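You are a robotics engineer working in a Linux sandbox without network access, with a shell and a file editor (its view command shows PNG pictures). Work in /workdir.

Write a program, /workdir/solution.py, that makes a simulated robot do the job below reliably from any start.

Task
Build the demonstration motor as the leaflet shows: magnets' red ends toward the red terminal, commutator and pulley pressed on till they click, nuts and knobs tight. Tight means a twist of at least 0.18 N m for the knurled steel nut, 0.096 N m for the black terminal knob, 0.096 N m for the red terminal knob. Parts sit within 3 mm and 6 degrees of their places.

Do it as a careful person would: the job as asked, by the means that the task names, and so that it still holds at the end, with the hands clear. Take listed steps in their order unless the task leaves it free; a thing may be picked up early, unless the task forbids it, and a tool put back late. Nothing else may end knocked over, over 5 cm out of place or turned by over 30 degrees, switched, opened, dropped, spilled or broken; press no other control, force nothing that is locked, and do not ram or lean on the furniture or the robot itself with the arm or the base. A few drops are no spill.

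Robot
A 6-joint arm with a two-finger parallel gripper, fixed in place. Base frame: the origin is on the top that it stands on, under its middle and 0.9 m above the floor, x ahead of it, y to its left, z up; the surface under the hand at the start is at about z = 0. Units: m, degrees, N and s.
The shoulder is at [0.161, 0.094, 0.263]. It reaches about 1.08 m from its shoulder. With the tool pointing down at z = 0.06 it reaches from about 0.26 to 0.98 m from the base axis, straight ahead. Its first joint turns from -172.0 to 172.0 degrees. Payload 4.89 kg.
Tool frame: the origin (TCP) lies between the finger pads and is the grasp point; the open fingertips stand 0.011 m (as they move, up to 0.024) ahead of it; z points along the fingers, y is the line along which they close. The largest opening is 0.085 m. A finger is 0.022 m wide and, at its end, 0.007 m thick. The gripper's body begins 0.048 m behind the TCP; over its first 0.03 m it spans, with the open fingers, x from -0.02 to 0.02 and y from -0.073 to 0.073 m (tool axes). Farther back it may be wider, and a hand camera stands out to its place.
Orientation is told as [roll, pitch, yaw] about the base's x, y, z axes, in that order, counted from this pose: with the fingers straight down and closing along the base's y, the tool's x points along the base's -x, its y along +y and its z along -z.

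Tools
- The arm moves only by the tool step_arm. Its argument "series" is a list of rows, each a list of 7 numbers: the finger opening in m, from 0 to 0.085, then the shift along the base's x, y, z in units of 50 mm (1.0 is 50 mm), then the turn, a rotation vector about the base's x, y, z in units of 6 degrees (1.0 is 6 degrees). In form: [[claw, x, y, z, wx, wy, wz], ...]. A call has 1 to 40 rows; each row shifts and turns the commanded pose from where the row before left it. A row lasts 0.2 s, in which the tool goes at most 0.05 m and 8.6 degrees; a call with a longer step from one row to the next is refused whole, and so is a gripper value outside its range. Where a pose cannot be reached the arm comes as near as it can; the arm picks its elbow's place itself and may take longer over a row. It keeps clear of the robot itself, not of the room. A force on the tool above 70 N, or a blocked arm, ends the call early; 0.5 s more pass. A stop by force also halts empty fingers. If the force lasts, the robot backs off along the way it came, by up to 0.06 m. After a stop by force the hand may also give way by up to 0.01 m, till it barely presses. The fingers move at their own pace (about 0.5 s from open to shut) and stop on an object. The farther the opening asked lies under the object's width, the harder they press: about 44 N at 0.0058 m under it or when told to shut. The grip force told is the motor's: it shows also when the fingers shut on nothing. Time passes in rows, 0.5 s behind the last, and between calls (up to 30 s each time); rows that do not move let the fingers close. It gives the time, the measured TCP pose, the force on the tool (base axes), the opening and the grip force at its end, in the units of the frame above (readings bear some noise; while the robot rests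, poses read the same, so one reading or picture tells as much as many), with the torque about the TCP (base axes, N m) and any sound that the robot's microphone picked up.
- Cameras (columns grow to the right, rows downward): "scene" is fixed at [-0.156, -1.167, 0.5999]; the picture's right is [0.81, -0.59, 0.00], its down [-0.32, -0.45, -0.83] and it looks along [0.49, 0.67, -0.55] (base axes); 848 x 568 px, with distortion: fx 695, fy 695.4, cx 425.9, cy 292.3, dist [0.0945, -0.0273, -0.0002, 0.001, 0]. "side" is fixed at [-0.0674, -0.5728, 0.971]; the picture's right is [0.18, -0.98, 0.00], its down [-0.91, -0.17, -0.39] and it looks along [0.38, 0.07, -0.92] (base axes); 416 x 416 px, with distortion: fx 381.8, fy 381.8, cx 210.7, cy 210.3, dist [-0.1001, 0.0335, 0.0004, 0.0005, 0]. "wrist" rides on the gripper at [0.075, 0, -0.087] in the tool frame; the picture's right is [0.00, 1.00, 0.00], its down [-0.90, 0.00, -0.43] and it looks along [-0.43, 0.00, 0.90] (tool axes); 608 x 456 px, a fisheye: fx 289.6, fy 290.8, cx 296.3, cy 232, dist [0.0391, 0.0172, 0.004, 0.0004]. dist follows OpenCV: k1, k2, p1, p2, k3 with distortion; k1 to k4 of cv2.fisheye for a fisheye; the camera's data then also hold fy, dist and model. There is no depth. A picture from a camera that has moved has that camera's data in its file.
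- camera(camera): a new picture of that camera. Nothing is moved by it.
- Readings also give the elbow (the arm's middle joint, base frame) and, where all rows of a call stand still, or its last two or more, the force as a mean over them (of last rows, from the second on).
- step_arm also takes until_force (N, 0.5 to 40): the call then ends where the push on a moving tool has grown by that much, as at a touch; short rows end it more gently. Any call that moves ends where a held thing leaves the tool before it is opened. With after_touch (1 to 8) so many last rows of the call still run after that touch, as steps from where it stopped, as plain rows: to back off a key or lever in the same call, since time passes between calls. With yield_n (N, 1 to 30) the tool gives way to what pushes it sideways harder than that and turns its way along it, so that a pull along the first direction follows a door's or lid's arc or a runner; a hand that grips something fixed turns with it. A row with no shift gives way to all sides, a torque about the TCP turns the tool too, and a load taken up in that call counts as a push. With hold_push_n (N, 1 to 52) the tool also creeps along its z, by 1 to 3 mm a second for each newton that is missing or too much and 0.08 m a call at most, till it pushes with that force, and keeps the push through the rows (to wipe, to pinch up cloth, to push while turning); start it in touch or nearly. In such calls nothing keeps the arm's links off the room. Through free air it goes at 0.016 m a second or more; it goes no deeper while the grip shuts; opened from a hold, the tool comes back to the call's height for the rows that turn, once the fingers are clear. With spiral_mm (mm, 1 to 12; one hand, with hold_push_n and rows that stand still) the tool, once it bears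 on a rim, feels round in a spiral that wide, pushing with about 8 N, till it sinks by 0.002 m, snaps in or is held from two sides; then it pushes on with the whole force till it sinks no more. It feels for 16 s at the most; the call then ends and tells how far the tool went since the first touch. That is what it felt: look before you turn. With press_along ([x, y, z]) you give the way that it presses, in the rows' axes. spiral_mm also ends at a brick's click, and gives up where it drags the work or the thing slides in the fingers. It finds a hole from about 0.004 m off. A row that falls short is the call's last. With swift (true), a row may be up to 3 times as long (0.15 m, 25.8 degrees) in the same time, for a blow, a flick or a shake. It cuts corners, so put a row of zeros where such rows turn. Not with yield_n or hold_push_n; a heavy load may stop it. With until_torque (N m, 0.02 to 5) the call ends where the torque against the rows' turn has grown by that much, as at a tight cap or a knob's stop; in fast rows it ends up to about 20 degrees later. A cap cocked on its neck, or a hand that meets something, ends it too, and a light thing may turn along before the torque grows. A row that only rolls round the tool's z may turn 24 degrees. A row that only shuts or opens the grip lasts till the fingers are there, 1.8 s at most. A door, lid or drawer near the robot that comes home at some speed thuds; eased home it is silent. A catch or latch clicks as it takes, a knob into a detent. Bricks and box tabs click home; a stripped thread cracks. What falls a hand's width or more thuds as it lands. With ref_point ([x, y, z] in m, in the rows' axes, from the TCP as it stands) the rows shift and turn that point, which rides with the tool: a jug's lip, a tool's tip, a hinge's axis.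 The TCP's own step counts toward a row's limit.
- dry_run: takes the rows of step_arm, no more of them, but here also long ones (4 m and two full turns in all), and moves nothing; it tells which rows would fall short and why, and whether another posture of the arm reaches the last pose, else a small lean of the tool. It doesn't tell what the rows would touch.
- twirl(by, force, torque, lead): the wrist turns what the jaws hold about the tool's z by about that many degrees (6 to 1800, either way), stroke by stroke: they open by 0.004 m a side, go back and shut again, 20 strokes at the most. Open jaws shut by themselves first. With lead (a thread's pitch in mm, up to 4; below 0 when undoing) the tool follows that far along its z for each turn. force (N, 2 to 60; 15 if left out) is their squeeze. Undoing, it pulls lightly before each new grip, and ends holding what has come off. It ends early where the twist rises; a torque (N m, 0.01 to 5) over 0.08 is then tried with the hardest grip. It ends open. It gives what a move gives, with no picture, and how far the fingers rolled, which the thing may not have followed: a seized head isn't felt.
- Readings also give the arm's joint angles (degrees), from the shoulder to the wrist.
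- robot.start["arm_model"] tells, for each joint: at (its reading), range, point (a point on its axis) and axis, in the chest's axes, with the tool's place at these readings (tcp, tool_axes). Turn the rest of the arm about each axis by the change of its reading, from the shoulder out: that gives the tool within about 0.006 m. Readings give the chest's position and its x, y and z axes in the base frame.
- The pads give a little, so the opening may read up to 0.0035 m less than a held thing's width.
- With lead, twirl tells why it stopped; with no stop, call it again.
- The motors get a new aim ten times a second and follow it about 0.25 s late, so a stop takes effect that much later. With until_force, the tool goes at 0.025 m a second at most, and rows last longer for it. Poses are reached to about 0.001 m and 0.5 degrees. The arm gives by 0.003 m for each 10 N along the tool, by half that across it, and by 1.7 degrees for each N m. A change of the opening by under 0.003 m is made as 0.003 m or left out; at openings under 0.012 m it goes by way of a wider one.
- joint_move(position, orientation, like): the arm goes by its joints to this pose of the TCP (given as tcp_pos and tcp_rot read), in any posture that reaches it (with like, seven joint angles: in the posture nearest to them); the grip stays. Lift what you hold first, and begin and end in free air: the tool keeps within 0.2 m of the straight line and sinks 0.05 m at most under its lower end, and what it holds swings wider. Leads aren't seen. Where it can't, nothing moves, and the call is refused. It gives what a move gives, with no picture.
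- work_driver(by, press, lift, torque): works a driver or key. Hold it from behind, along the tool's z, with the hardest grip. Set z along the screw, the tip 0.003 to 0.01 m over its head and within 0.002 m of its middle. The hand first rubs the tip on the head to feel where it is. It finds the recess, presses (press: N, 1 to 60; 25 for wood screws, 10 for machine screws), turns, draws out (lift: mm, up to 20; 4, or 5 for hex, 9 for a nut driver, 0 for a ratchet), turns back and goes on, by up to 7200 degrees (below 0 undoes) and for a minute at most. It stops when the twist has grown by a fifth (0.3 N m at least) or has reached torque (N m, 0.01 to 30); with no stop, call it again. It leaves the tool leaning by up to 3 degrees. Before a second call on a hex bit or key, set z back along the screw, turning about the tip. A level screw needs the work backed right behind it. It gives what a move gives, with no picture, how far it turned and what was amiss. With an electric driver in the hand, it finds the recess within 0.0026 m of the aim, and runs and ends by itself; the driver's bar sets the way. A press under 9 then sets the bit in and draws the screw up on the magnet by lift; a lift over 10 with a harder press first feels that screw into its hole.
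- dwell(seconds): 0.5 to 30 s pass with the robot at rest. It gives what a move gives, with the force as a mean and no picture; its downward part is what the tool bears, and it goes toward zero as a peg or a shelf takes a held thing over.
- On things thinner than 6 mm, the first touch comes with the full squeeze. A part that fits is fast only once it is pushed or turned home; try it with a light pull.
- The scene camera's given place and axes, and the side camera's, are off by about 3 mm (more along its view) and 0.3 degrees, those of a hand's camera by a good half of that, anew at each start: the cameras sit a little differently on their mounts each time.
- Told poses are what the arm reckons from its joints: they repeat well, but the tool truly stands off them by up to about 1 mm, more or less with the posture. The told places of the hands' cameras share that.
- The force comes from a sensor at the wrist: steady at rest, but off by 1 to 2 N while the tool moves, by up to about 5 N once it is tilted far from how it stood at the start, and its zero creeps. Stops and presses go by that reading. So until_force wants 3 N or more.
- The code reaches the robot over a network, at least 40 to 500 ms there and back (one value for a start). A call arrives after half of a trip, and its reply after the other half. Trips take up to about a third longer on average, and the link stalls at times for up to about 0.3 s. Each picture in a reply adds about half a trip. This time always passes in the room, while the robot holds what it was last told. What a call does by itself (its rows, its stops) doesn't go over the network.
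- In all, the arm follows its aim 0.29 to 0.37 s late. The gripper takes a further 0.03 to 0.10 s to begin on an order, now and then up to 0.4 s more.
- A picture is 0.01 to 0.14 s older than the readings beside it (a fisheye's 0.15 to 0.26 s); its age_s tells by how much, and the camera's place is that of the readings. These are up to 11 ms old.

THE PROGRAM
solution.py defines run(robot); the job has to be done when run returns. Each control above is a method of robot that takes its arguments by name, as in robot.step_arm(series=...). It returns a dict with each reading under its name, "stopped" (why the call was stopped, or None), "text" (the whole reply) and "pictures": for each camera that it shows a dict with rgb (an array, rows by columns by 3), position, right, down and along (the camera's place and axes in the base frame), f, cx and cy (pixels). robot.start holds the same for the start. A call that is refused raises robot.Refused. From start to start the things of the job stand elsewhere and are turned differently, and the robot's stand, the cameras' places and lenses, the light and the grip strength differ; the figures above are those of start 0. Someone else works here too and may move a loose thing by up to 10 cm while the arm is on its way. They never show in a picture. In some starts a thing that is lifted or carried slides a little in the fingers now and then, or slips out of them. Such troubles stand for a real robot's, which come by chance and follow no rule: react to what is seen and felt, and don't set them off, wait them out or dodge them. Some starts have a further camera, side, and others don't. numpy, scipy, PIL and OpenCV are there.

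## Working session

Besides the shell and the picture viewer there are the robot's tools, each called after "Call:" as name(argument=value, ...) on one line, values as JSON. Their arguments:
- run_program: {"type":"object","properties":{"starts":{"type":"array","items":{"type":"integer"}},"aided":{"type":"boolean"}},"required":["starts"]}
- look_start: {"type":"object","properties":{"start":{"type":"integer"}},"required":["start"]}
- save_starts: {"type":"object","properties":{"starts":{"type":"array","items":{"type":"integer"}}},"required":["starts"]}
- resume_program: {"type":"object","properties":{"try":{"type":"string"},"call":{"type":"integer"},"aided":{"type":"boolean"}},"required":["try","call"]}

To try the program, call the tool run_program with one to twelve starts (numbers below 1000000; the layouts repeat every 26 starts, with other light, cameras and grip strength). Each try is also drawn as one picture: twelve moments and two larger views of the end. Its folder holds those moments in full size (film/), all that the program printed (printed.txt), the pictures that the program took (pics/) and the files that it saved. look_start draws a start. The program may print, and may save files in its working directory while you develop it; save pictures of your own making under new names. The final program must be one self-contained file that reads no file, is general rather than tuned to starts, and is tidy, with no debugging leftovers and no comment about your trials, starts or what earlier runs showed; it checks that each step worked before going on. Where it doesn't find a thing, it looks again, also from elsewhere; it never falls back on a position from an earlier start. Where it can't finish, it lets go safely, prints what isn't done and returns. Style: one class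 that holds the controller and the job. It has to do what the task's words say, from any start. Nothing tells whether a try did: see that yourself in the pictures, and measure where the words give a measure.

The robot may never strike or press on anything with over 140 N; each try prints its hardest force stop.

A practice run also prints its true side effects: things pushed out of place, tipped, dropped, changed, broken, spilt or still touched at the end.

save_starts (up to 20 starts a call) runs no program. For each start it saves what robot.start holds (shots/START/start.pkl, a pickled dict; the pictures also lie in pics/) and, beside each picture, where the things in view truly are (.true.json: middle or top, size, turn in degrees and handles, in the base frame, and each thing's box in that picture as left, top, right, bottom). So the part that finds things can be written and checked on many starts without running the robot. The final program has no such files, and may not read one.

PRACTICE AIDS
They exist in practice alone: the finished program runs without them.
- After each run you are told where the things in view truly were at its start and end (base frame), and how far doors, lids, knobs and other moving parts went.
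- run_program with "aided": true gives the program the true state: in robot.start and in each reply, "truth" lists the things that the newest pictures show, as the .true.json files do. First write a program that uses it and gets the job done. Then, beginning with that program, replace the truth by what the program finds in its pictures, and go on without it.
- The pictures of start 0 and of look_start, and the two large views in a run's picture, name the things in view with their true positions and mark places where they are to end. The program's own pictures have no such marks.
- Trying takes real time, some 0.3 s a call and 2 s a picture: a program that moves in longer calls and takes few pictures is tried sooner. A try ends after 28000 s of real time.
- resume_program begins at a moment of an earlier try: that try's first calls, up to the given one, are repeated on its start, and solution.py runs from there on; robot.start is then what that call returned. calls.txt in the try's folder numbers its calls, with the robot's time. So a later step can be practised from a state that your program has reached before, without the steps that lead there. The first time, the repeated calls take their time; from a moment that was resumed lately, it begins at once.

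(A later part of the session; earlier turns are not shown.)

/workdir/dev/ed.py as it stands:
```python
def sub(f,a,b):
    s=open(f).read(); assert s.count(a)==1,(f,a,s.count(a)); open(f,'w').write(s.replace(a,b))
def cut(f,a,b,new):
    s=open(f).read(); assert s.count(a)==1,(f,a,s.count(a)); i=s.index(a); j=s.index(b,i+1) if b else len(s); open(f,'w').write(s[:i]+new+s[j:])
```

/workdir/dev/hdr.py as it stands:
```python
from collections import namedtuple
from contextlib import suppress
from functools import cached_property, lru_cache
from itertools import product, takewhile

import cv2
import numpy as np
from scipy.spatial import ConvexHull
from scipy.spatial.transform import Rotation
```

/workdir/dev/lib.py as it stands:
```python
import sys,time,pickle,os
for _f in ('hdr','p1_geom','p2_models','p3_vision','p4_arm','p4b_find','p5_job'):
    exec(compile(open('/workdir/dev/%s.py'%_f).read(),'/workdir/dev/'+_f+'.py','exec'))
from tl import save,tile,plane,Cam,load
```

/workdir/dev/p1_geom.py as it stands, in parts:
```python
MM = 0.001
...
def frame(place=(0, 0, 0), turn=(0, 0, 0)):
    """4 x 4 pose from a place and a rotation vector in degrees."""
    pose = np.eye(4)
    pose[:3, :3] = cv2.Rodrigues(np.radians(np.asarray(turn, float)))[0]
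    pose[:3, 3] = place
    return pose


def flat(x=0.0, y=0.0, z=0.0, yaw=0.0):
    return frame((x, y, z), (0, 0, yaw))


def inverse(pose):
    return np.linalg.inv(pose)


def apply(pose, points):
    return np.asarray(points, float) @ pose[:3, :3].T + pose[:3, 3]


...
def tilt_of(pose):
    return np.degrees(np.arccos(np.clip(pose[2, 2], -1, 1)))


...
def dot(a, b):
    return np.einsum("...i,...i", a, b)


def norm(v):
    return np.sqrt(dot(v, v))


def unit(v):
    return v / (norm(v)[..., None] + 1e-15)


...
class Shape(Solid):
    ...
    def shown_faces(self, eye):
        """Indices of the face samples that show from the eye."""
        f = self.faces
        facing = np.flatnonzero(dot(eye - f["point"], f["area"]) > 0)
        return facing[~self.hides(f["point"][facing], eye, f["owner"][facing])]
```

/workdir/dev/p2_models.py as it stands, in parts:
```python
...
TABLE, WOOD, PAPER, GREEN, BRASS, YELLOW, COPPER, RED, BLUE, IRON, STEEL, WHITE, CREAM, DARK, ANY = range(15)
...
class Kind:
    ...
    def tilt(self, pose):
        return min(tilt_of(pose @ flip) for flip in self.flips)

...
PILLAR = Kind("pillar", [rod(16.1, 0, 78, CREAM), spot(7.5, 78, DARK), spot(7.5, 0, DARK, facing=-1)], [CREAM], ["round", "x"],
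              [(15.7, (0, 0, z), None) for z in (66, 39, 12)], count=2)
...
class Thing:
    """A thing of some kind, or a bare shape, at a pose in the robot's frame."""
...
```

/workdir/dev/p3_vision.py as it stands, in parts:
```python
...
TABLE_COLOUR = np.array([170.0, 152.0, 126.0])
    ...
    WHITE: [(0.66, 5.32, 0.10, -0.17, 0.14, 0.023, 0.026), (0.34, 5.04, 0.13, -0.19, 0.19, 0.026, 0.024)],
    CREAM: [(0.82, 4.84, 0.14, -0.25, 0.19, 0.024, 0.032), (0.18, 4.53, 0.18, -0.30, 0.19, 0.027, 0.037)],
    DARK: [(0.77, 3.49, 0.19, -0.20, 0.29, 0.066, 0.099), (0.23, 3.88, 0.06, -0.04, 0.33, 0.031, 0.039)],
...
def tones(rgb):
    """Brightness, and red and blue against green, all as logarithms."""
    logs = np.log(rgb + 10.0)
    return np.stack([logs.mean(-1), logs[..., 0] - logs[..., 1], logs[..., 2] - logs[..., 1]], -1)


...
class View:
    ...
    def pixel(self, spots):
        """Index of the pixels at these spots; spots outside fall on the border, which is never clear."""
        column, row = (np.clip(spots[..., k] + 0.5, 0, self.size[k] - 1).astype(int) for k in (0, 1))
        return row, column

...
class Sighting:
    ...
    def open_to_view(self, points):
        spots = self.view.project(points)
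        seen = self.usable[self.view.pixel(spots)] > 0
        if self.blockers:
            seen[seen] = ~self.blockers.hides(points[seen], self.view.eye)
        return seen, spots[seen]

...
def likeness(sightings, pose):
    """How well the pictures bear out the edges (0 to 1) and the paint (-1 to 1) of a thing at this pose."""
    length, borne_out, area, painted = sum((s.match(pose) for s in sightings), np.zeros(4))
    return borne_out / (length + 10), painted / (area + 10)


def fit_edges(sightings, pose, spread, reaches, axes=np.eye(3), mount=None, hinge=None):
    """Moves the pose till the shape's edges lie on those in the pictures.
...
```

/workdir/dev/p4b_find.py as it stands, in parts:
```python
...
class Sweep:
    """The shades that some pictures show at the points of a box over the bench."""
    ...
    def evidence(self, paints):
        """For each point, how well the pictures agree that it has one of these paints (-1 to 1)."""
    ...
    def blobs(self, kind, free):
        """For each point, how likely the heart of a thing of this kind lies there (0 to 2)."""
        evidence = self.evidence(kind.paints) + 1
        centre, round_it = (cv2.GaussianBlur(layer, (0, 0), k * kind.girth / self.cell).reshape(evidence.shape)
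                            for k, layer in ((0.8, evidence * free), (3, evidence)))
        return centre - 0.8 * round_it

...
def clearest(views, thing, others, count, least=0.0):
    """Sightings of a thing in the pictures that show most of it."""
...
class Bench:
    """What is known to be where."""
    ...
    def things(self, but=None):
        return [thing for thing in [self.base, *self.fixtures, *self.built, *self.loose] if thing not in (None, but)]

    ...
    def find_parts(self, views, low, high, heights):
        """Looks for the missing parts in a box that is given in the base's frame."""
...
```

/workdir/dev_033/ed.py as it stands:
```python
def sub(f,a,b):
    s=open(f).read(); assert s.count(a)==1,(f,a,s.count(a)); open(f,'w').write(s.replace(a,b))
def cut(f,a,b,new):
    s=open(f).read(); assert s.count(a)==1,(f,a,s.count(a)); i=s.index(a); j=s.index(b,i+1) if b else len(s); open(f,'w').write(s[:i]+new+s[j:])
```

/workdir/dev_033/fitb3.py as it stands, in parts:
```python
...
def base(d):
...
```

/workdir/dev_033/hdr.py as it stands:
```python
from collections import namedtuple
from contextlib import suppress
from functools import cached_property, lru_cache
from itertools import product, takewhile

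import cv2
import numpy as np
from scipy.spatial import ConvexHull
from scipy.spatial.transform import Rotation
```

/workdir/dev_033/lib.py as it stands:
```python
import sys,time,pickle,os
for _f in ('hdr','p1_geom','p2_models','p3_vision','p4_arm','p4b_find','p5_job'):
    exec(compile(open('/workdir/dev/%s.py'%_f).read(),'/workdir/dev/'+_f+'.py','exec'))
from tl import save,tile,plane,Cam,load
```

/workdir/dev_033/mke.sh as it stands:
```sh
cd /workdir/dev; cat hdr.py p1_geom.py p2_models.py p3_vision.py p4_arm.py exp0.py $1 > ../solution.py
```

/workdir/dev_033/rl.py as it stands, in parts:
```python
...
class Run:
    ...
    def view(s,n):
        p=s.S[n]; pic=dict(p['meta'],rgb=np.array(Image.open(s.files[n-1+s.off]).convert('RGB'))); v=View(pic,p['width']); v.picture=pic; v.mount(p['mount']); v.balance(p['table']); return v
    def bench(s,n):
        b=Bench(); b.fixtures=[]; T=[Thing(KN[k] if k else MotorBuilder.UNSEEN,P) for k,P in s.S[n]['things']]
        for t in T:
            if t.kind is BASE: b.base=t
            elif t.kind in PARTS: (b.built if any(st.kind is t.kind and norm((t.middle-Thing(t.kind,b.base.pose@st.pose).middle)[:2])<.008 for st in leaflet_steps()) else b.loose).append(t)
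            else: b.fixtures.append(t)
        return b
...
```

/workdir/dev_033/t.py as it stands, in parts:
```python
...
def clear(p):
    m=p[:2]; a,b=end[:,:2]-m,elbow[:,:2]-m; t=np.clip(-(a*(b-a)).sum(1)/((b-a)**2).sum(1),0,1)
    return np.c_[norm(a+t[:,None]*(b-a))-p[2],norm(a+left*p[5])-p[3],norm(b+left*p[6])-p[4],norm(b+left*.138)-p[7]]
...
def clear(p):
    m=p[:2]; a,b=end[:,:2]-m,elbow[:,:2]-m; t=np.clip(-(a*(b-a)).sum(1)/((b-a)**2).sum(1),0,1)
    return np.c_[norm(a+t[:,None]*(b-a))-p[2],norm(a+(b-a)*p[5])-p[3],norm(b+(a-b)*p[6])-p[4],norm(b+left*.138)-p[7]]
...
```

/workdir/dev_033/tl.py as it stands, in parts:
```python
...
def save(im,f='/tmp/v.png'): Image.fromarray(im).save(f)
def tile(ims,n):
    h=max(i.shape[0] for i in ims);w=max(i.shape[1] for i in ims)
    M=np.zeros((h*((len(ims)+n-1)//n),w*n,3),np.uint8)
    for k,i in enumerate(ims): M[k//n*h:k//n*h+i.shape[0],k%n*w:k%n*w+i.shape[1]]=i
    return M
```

View /tmp/v.png

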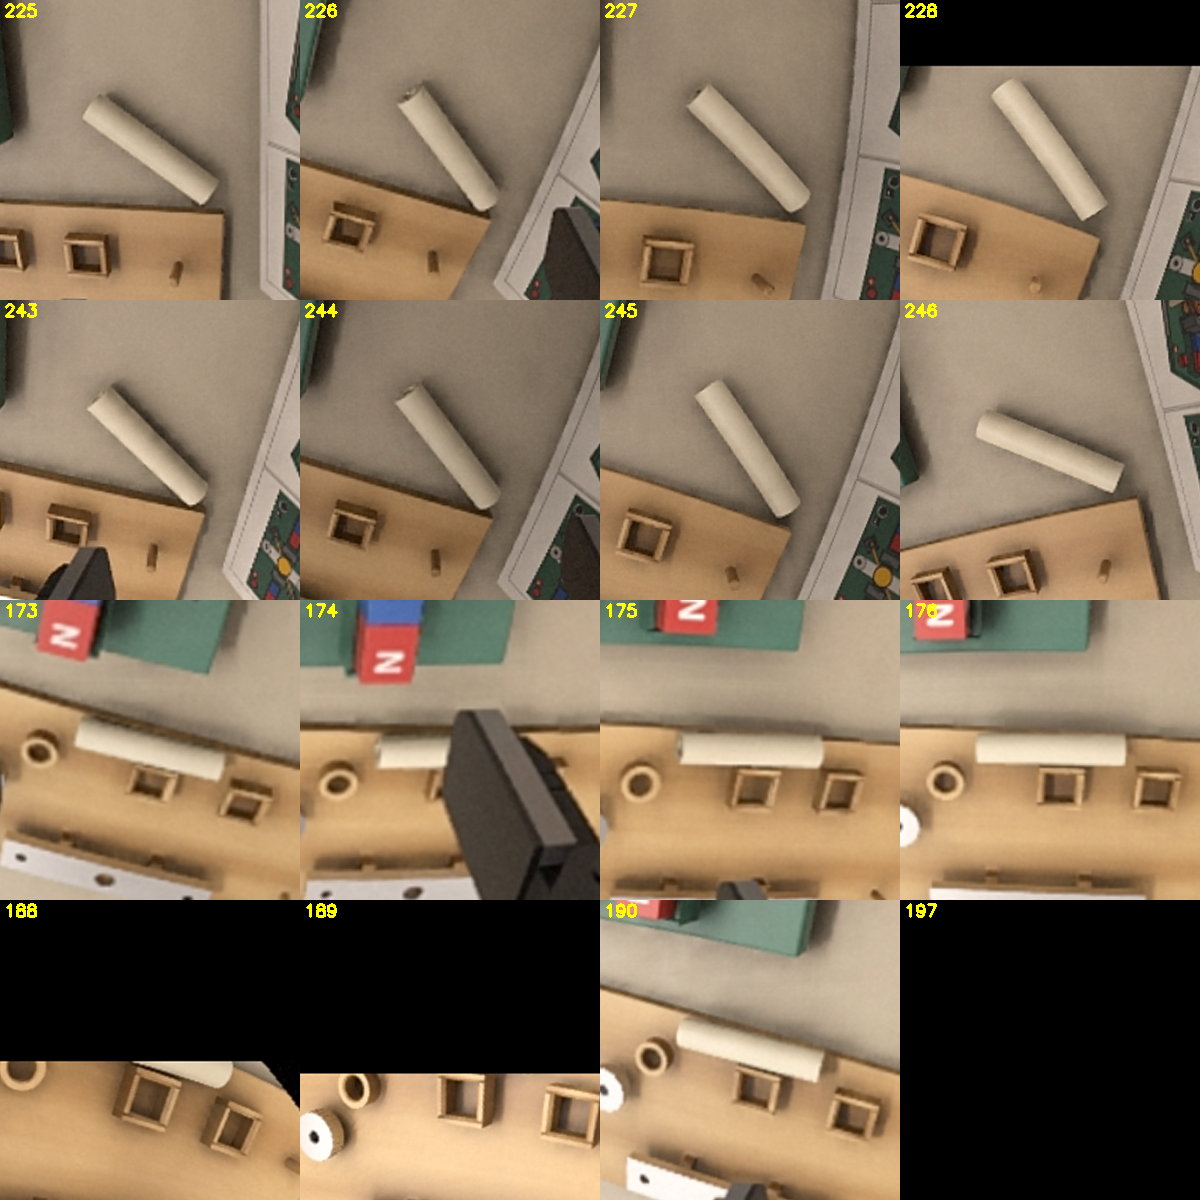

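```bash
cd /workdir/dev; cat > t24.py <<'E'
from rl import *
def lying(run,at,yaws,ns):
    r=Run(run); b=r.bench(ns[0]); V=[r.view(n) for n in ns]; b.loose=[t for t in b.loose if t.kind is not PILLAR]
    Ps=[b.base.pose@flat(*np.array(at)*MM,y)@frame(turn=(0,90,0))@frame(-PILLAR.shape.middle) for y in yaws]
    sg=clearest(V,Thing(PILLAR,Ps[0]),b.things(),4); P=max((fit_edges(sg,p,(3,3,.2,0,0,8),(5,4,3,2)) for p in Ps),key=lambda p:likeness(sg,p)[0])
    return sg,P
C=[lying('034_start7',(124,149,8),range(0,180,10),[225,226,227,228]),lying('034_start7',(124,149,8),range(0,180,10),[243,244,245,246]),lying('034_start20',(167,50,17),[90],[173,174,175,176])]
for run in ('034_start1','034_start12','034_start20'):
    r=Run(run); seen=[]
    for n in sorted(r.S):
        if 'pick' in r.S[n]['who'] and not r.S[n]['held']:
            b=r.bench(n)
            for t in b.loose:
                if t.kind is PILLAR and PILLAR.tilt(t.pose)>60 and all(norm(t.middle-s)>.01 for s in seen):
                    seen.append(t.middle); sg=clearest([r.view(k) for k in range(n-4,n+1)],t,b.things(but=t),4); C.append((sg,t.pose)); print(run,n,apply(inverse(b.base.pose),t.middle)*1000)
A=[]
for sg,P in C:
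    T=[];G=[]
    for s in sg:
        f=PILLAR.shape.faces; eye=apply(inverse(P),s.view.eye); sh=PILLAR.shape.shown_faces(eye); sh=sh[(f['paint'][sh]==CREAM)&(dot(unit(eye-f['point'][sh]),unit(f['area'][sh]))>.55)]
        seen,spots=s.open_to_view(apply(P,f['point'][sh])); T.append(tones(s.view.balanced[s.view.pixel(spots)]))
    T=np.vstack(T); A.append(T); print(np.round(likeness(sg,P),2),T.mean(0).round(3).tolist(),T.std(0).round(3).tolist())
A=np.vstack(A); print(A.mean(0).round(3).tolist(),A.std(0).round(3).tolist(),tones(TABLE_COLOUR).round(3).tolist())
E
python3 t24.py
```

```text
034_start1 291 [ 50.65 113.25   8.11]
[ 0.89 -0.46] [5.213, 0.109, -0.204] [0.164, 0.014, 0.021]
[ 0.89 -0.34] [5.212, 0.109, -0.205] [0.182, 0.015, 0.025]
[ 0.79 -0.05] [5.065, 0.111, -0.218] [0.182, 0.016, 0.024]
[ 0.89 -0.41] [5.172, 0.109, -0.205] [0.2, 0.017, 0.023]
[5.17, 0.109, -0.208] [0.191, 0.016, 0.024] [5.064, 0.105, -0.175]
```

```bash
cd /workdir/dev; python3 - <<'E'
from ed import *
sub('p3_vision.py','''    CREAM: [(0.82, 4.84, 0.14, -0.25, 0.19, 0.024, 0.032), (0.18, 4.53, 0.18, -0.30, 0.19, 0.027, 0.037)],''','''    CREAM: [(0.60, 4.84, 0.14, -0.25, 0.19, 0.024, 0.032), (0.15, 4.53, 0.18, -0.30, 0.19, 0.027, 0.037),
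            (0.25, 5.25, 0.105, -0.205, 0.10, 0.015, 0.020)],''')
E
python3 t24.py; cat > t25.py <<'E'
from rl import *
old=Bench.identify; G=[]
def ident(B,kind,place,views,floor):
    g=old(B,kind,place,views,floor); G.append((kind,place,g)); return g
Bench.identify=ident
def redo(run,ns,kind,at=None,reach=.15,top=.05):
    r=Run(run); b=r.bench(ns[-1]); V=[r.view(n) for n in ns]; b.loose=[t for t in b.loose if t.kind is not kind or tilt_of(t.pose)<3]; G.clear()
    lo,hi=(b.LOW,b.HIGH) if at is None else (np.array(at)-reach,np.array(at)+reach)
    t0=time.time(); b.find_parts(V,lo,hi,np.arange(0.008,top,0.009)); I=inverse(b.base.pose)
    print(run,ns[0],'tries',[(*(apply(I,p)*1000).round().astype(int).tolist(),round(float(g.score),2)) for k,p,g in G if k is kind],'\n   ->',[((apply(I,t.middle)*1000).round(),'tilt %.0f'%tilt_of(t.pose),'%.2f'%t.score) for t in b.loose if t.kind is kind],'%.0fs'%(time.time()-t0),flush=True)
if __name__=='__main__':
    R=lambda a,n:list(range(a,a+n))
    redo('034_start7',R(225,4),PILLAR,(.137,.127)); redo('034_start7',R(243,4),PILLAR,(.115,.157),.03)
    for a in (234,251,260,269): redo('034_start7',R(a,9),PILLAR)
    redo('034_start20',R(173,4),PILLAR,(.057,-.017),top=.16)
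    for a in (185,194,203): redo('034_start20',R(a,9),PILLAR)
E
python3 t25.py
```

```text
034_start1 291 [ 50.65 113.25   8.11]
[0.89 0.47] [5.213, 0.109, -0.204] [0.164, 0.014, 0.021]
[0.89 0.53] [5.212, 0.109, -0.205] [0.182, 0.015, 0.025]
[0.79 0.52] [5.065, 0.111, -0.218] [0.182, 0.016, 0.024]
[0.89 0.49] [5.172, 0.109, -0.205] [0.2, 0.017, 0.023]
[5.17, 0.109, -0.208] [0.191, 0.016, 0.024] [5.064, 0.105, -0.175]
034_start7 225 tries [(191, 165, 44, 0.0), (287, 157, 17, 0.75)] 
   -> [(array([257., 156.,  48.]), 'tilt 0', '1.00')] 1s
034_start7 243 tries [(101, 127, 8, 0.8)] 
   -> [(array([124., 149.,   8.]), 'tilt 90', '0.80')] 2s
034_start7 234 tries [(260, 151, 44, 0.0), (192, 155, 44, 0.0), (-236, 275, 44, 0.25), (-420, 383, 35, 0.0), (-392, 167, 8, 0.0), (96, 131, 17, 0.76)] 
   -> [(array([124., 149.,   7.]), 'tilt 90', '0.76')] 5s
034_start7 251 tries [(260, 151, 44, 0.0), (188, 159, 44, 0.0), (-308, -21, 44, 0.33), (-312, -25, 26, 0.21), (-308, -45, 44, 0.34), (140, 179, 8, 0.77)] 
   -> [(array([124., 149.,   8.]), 'tilt 90', '0.77')] 6s
034_start7 260 tries [(256, 151, 44, 0.0), (192, 155, 44, 0.0), (-8, 383, 35, 0.0), (-384, 167, 8, 0.0), (96, 131, 8, 0.77)] 
   -> [(array([123., 148.,   9.]), 'tilt 90', '0.77')] 4s
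034_start7 269 tries [(256, 151, 44, 0.0), (192, 155, 44, 0.0), (100, 131, 8, 0.77)] 
   -> [(array([124., 149.,   8.]), 'tilt 90', '0.77')] 3s
034_start20 173 tries [(-93, -19, 134, 0.4), (-93, -31, 152, 0.38), (-93, -11, 152, 0.39), (-93, 5, 143, 0.39), (-73, 105, 152, 0.23), (-93, -51, 152, 0.0), (-93, 105, 152, 0.3), (155, 129, 8, 0.37)] 
   -> [] 8s
034_start20 185 tries [(268, 155, 44, 0.0), (196, 159, 44, 0.0), (196, 195, 8, 0.35), (160, 191, 8, 0.33), (216, 195, 8, 0.28), (-420, 383, 35, 0.0), (156, 135, 8, 0.24), (176, 199, 8, 0.32)] 
   -> [] 10s
034_start20 194 tries [(268, 155, 44, 0.0), (204, 159, 44, 0.0), (-420, 383, 35, 0.0), (156, 151, 8, 0.27), (160, 191, 8, 0.27), (216, 195, 8, 0.26), (192, 195, 8, 0.27), (-148, 15, 44, 0.33)] 
   -> [] 10s
034_start20 203 tries [(264, 155, 44, 0.0), (188, 199, 8, 0.38), (200, 167, 44, 0.25), (196, 187, 35, 0.36), (212, 195, 8, 0.31), (156, 191, 17, 0.38), (180, 191, 26, 0.35), (156, 179, 44, 0.4)] 
   -> [] 11s
```

```bash
cd /workdir/dev; cat > t26.py <<'E'
from rl import *
ims=[]
for run,a,n in (('034_start20',185,9),('034_start20',173,4),('034_start7',251,9)):
    r=Run(run); b=r.bench(a); V=[r.view(k) for k in range(a,a+n)]
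    s=Sweep(V,b.base.pose,(-.35,-.25),(.35,.25),4*MM,np.arange(.008,.05,.009)); e=s.evidence([CREAM])[...,1]; bl=s.blobs(PILLAR,True)[...,1]
    for x in ((e+1)/2,bl/1.0+.2): ims.append(cv2.resize(cv2.cvtColor((x.T[::-1].clip(0,1)*255).astype(np.uint8),cv2.COLOR_GRAY2RGB),None,fx=3.5,fy=3.5,interpolation=cv2.INTER_NEAREST))
save(tile(ims,2)); print(PILLAR.girth)
E
python3 t26.py
```

```text
0.005529038467710242
```

View /tmp/v.png

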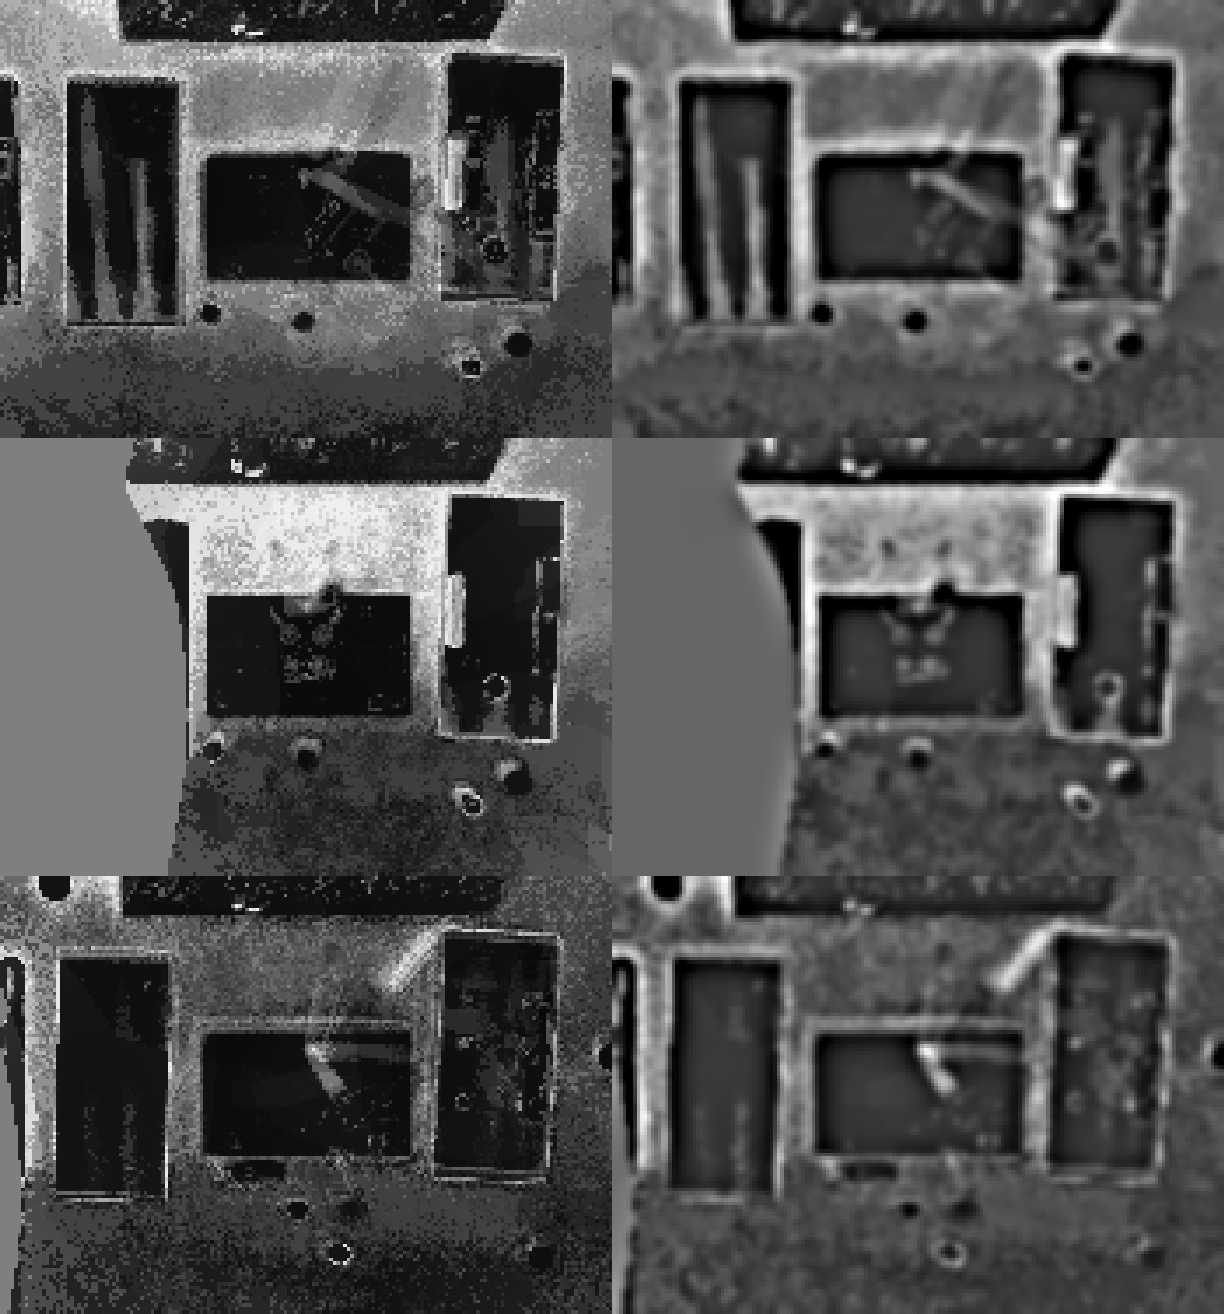

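```bash
cd /workdir/dev; ls; wc -l p*.py hdr*; cat mk.sh
```

```text
base.pkl
cal.pkl
data.py
dimfit.py
e1.py
e10.py
e2.py
e3.py
e4.py
e5.py
e6.py
e7.py
e8.py
e9.py
ed.py
exp0.py
fitb2.py
fitb3.py
fitbase.py
fitobs.py
fitobs2.py
fitobs3.py
fitpaint.py
fitparts.py
furn.pkl
gmm.py
handchk.py
hdr.py
label.py
lib.py
mk.sh
mke.sh
mos2.py
mosaic.py
p1_geom.py
p2_models.py
p3_vision.py
p4_arm.py
p4b_find.py
p4b_old.py
p5_bak1.py
p5_job.py
p6_dev.py
paints.txt
pul.py
rl.py
samples.pkl
showfit.py
slide.py
spirals.py
survey0.py
t.py
t1.py
t10.py
t11.py
t12.py
t13.py
t14.py
t15.py
t16.py
t17.py
t18.py
t19.py
t2.py
t20.py
t21.py
t22.py
t23.py
t24.py
t25.py
t26.py
t3.py
t4.py
t5.py
t6.py
t7.py
t8.py
t9.py
tall.py
tb.py
tb2.py
tc.py
tchain.py
tdrop.py
tf.py
tl.py
tnudge.py
tp.py
tp2.py
tp3.py
tp4.py
tp5.py
tp6.py
tplan.py
v.py
vh.py
vk.py
vp.py
x1.py
x2.py
x3.py
x4.py
x5.py
x6.py
yel.py
   239 p1_geom.py
   197 p2_models.py
   302 p3_vision.py
   214 p4_arm.py
   333 p4b_find.py
   102 p4b_old.py
   838 p5_bak1.py
   848 p5_job.py
    73 p6_dev.py
    17 pul.py
    10 hdr.py
  3173 total
#!/bin/bash
cd /workdir/dev
if [ "$1" = final ]; then cat doc.py hdr.py p1_geom.py p2_models.py p3_vision.py p4_arm.py p4b_find.py p5_job.py > ../solution.py
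else cat hdr.py p1_geom.py p2_models.py p3_vision.py p4_arm.py p4b_find.py p5_job.py p6_dev.py $1 > ../solution.py; fi
python3 -m py_compile ../solution.py && python3 -m pyflakes ../solution.py 2>/dev/null; wc -l ../solution.py
```

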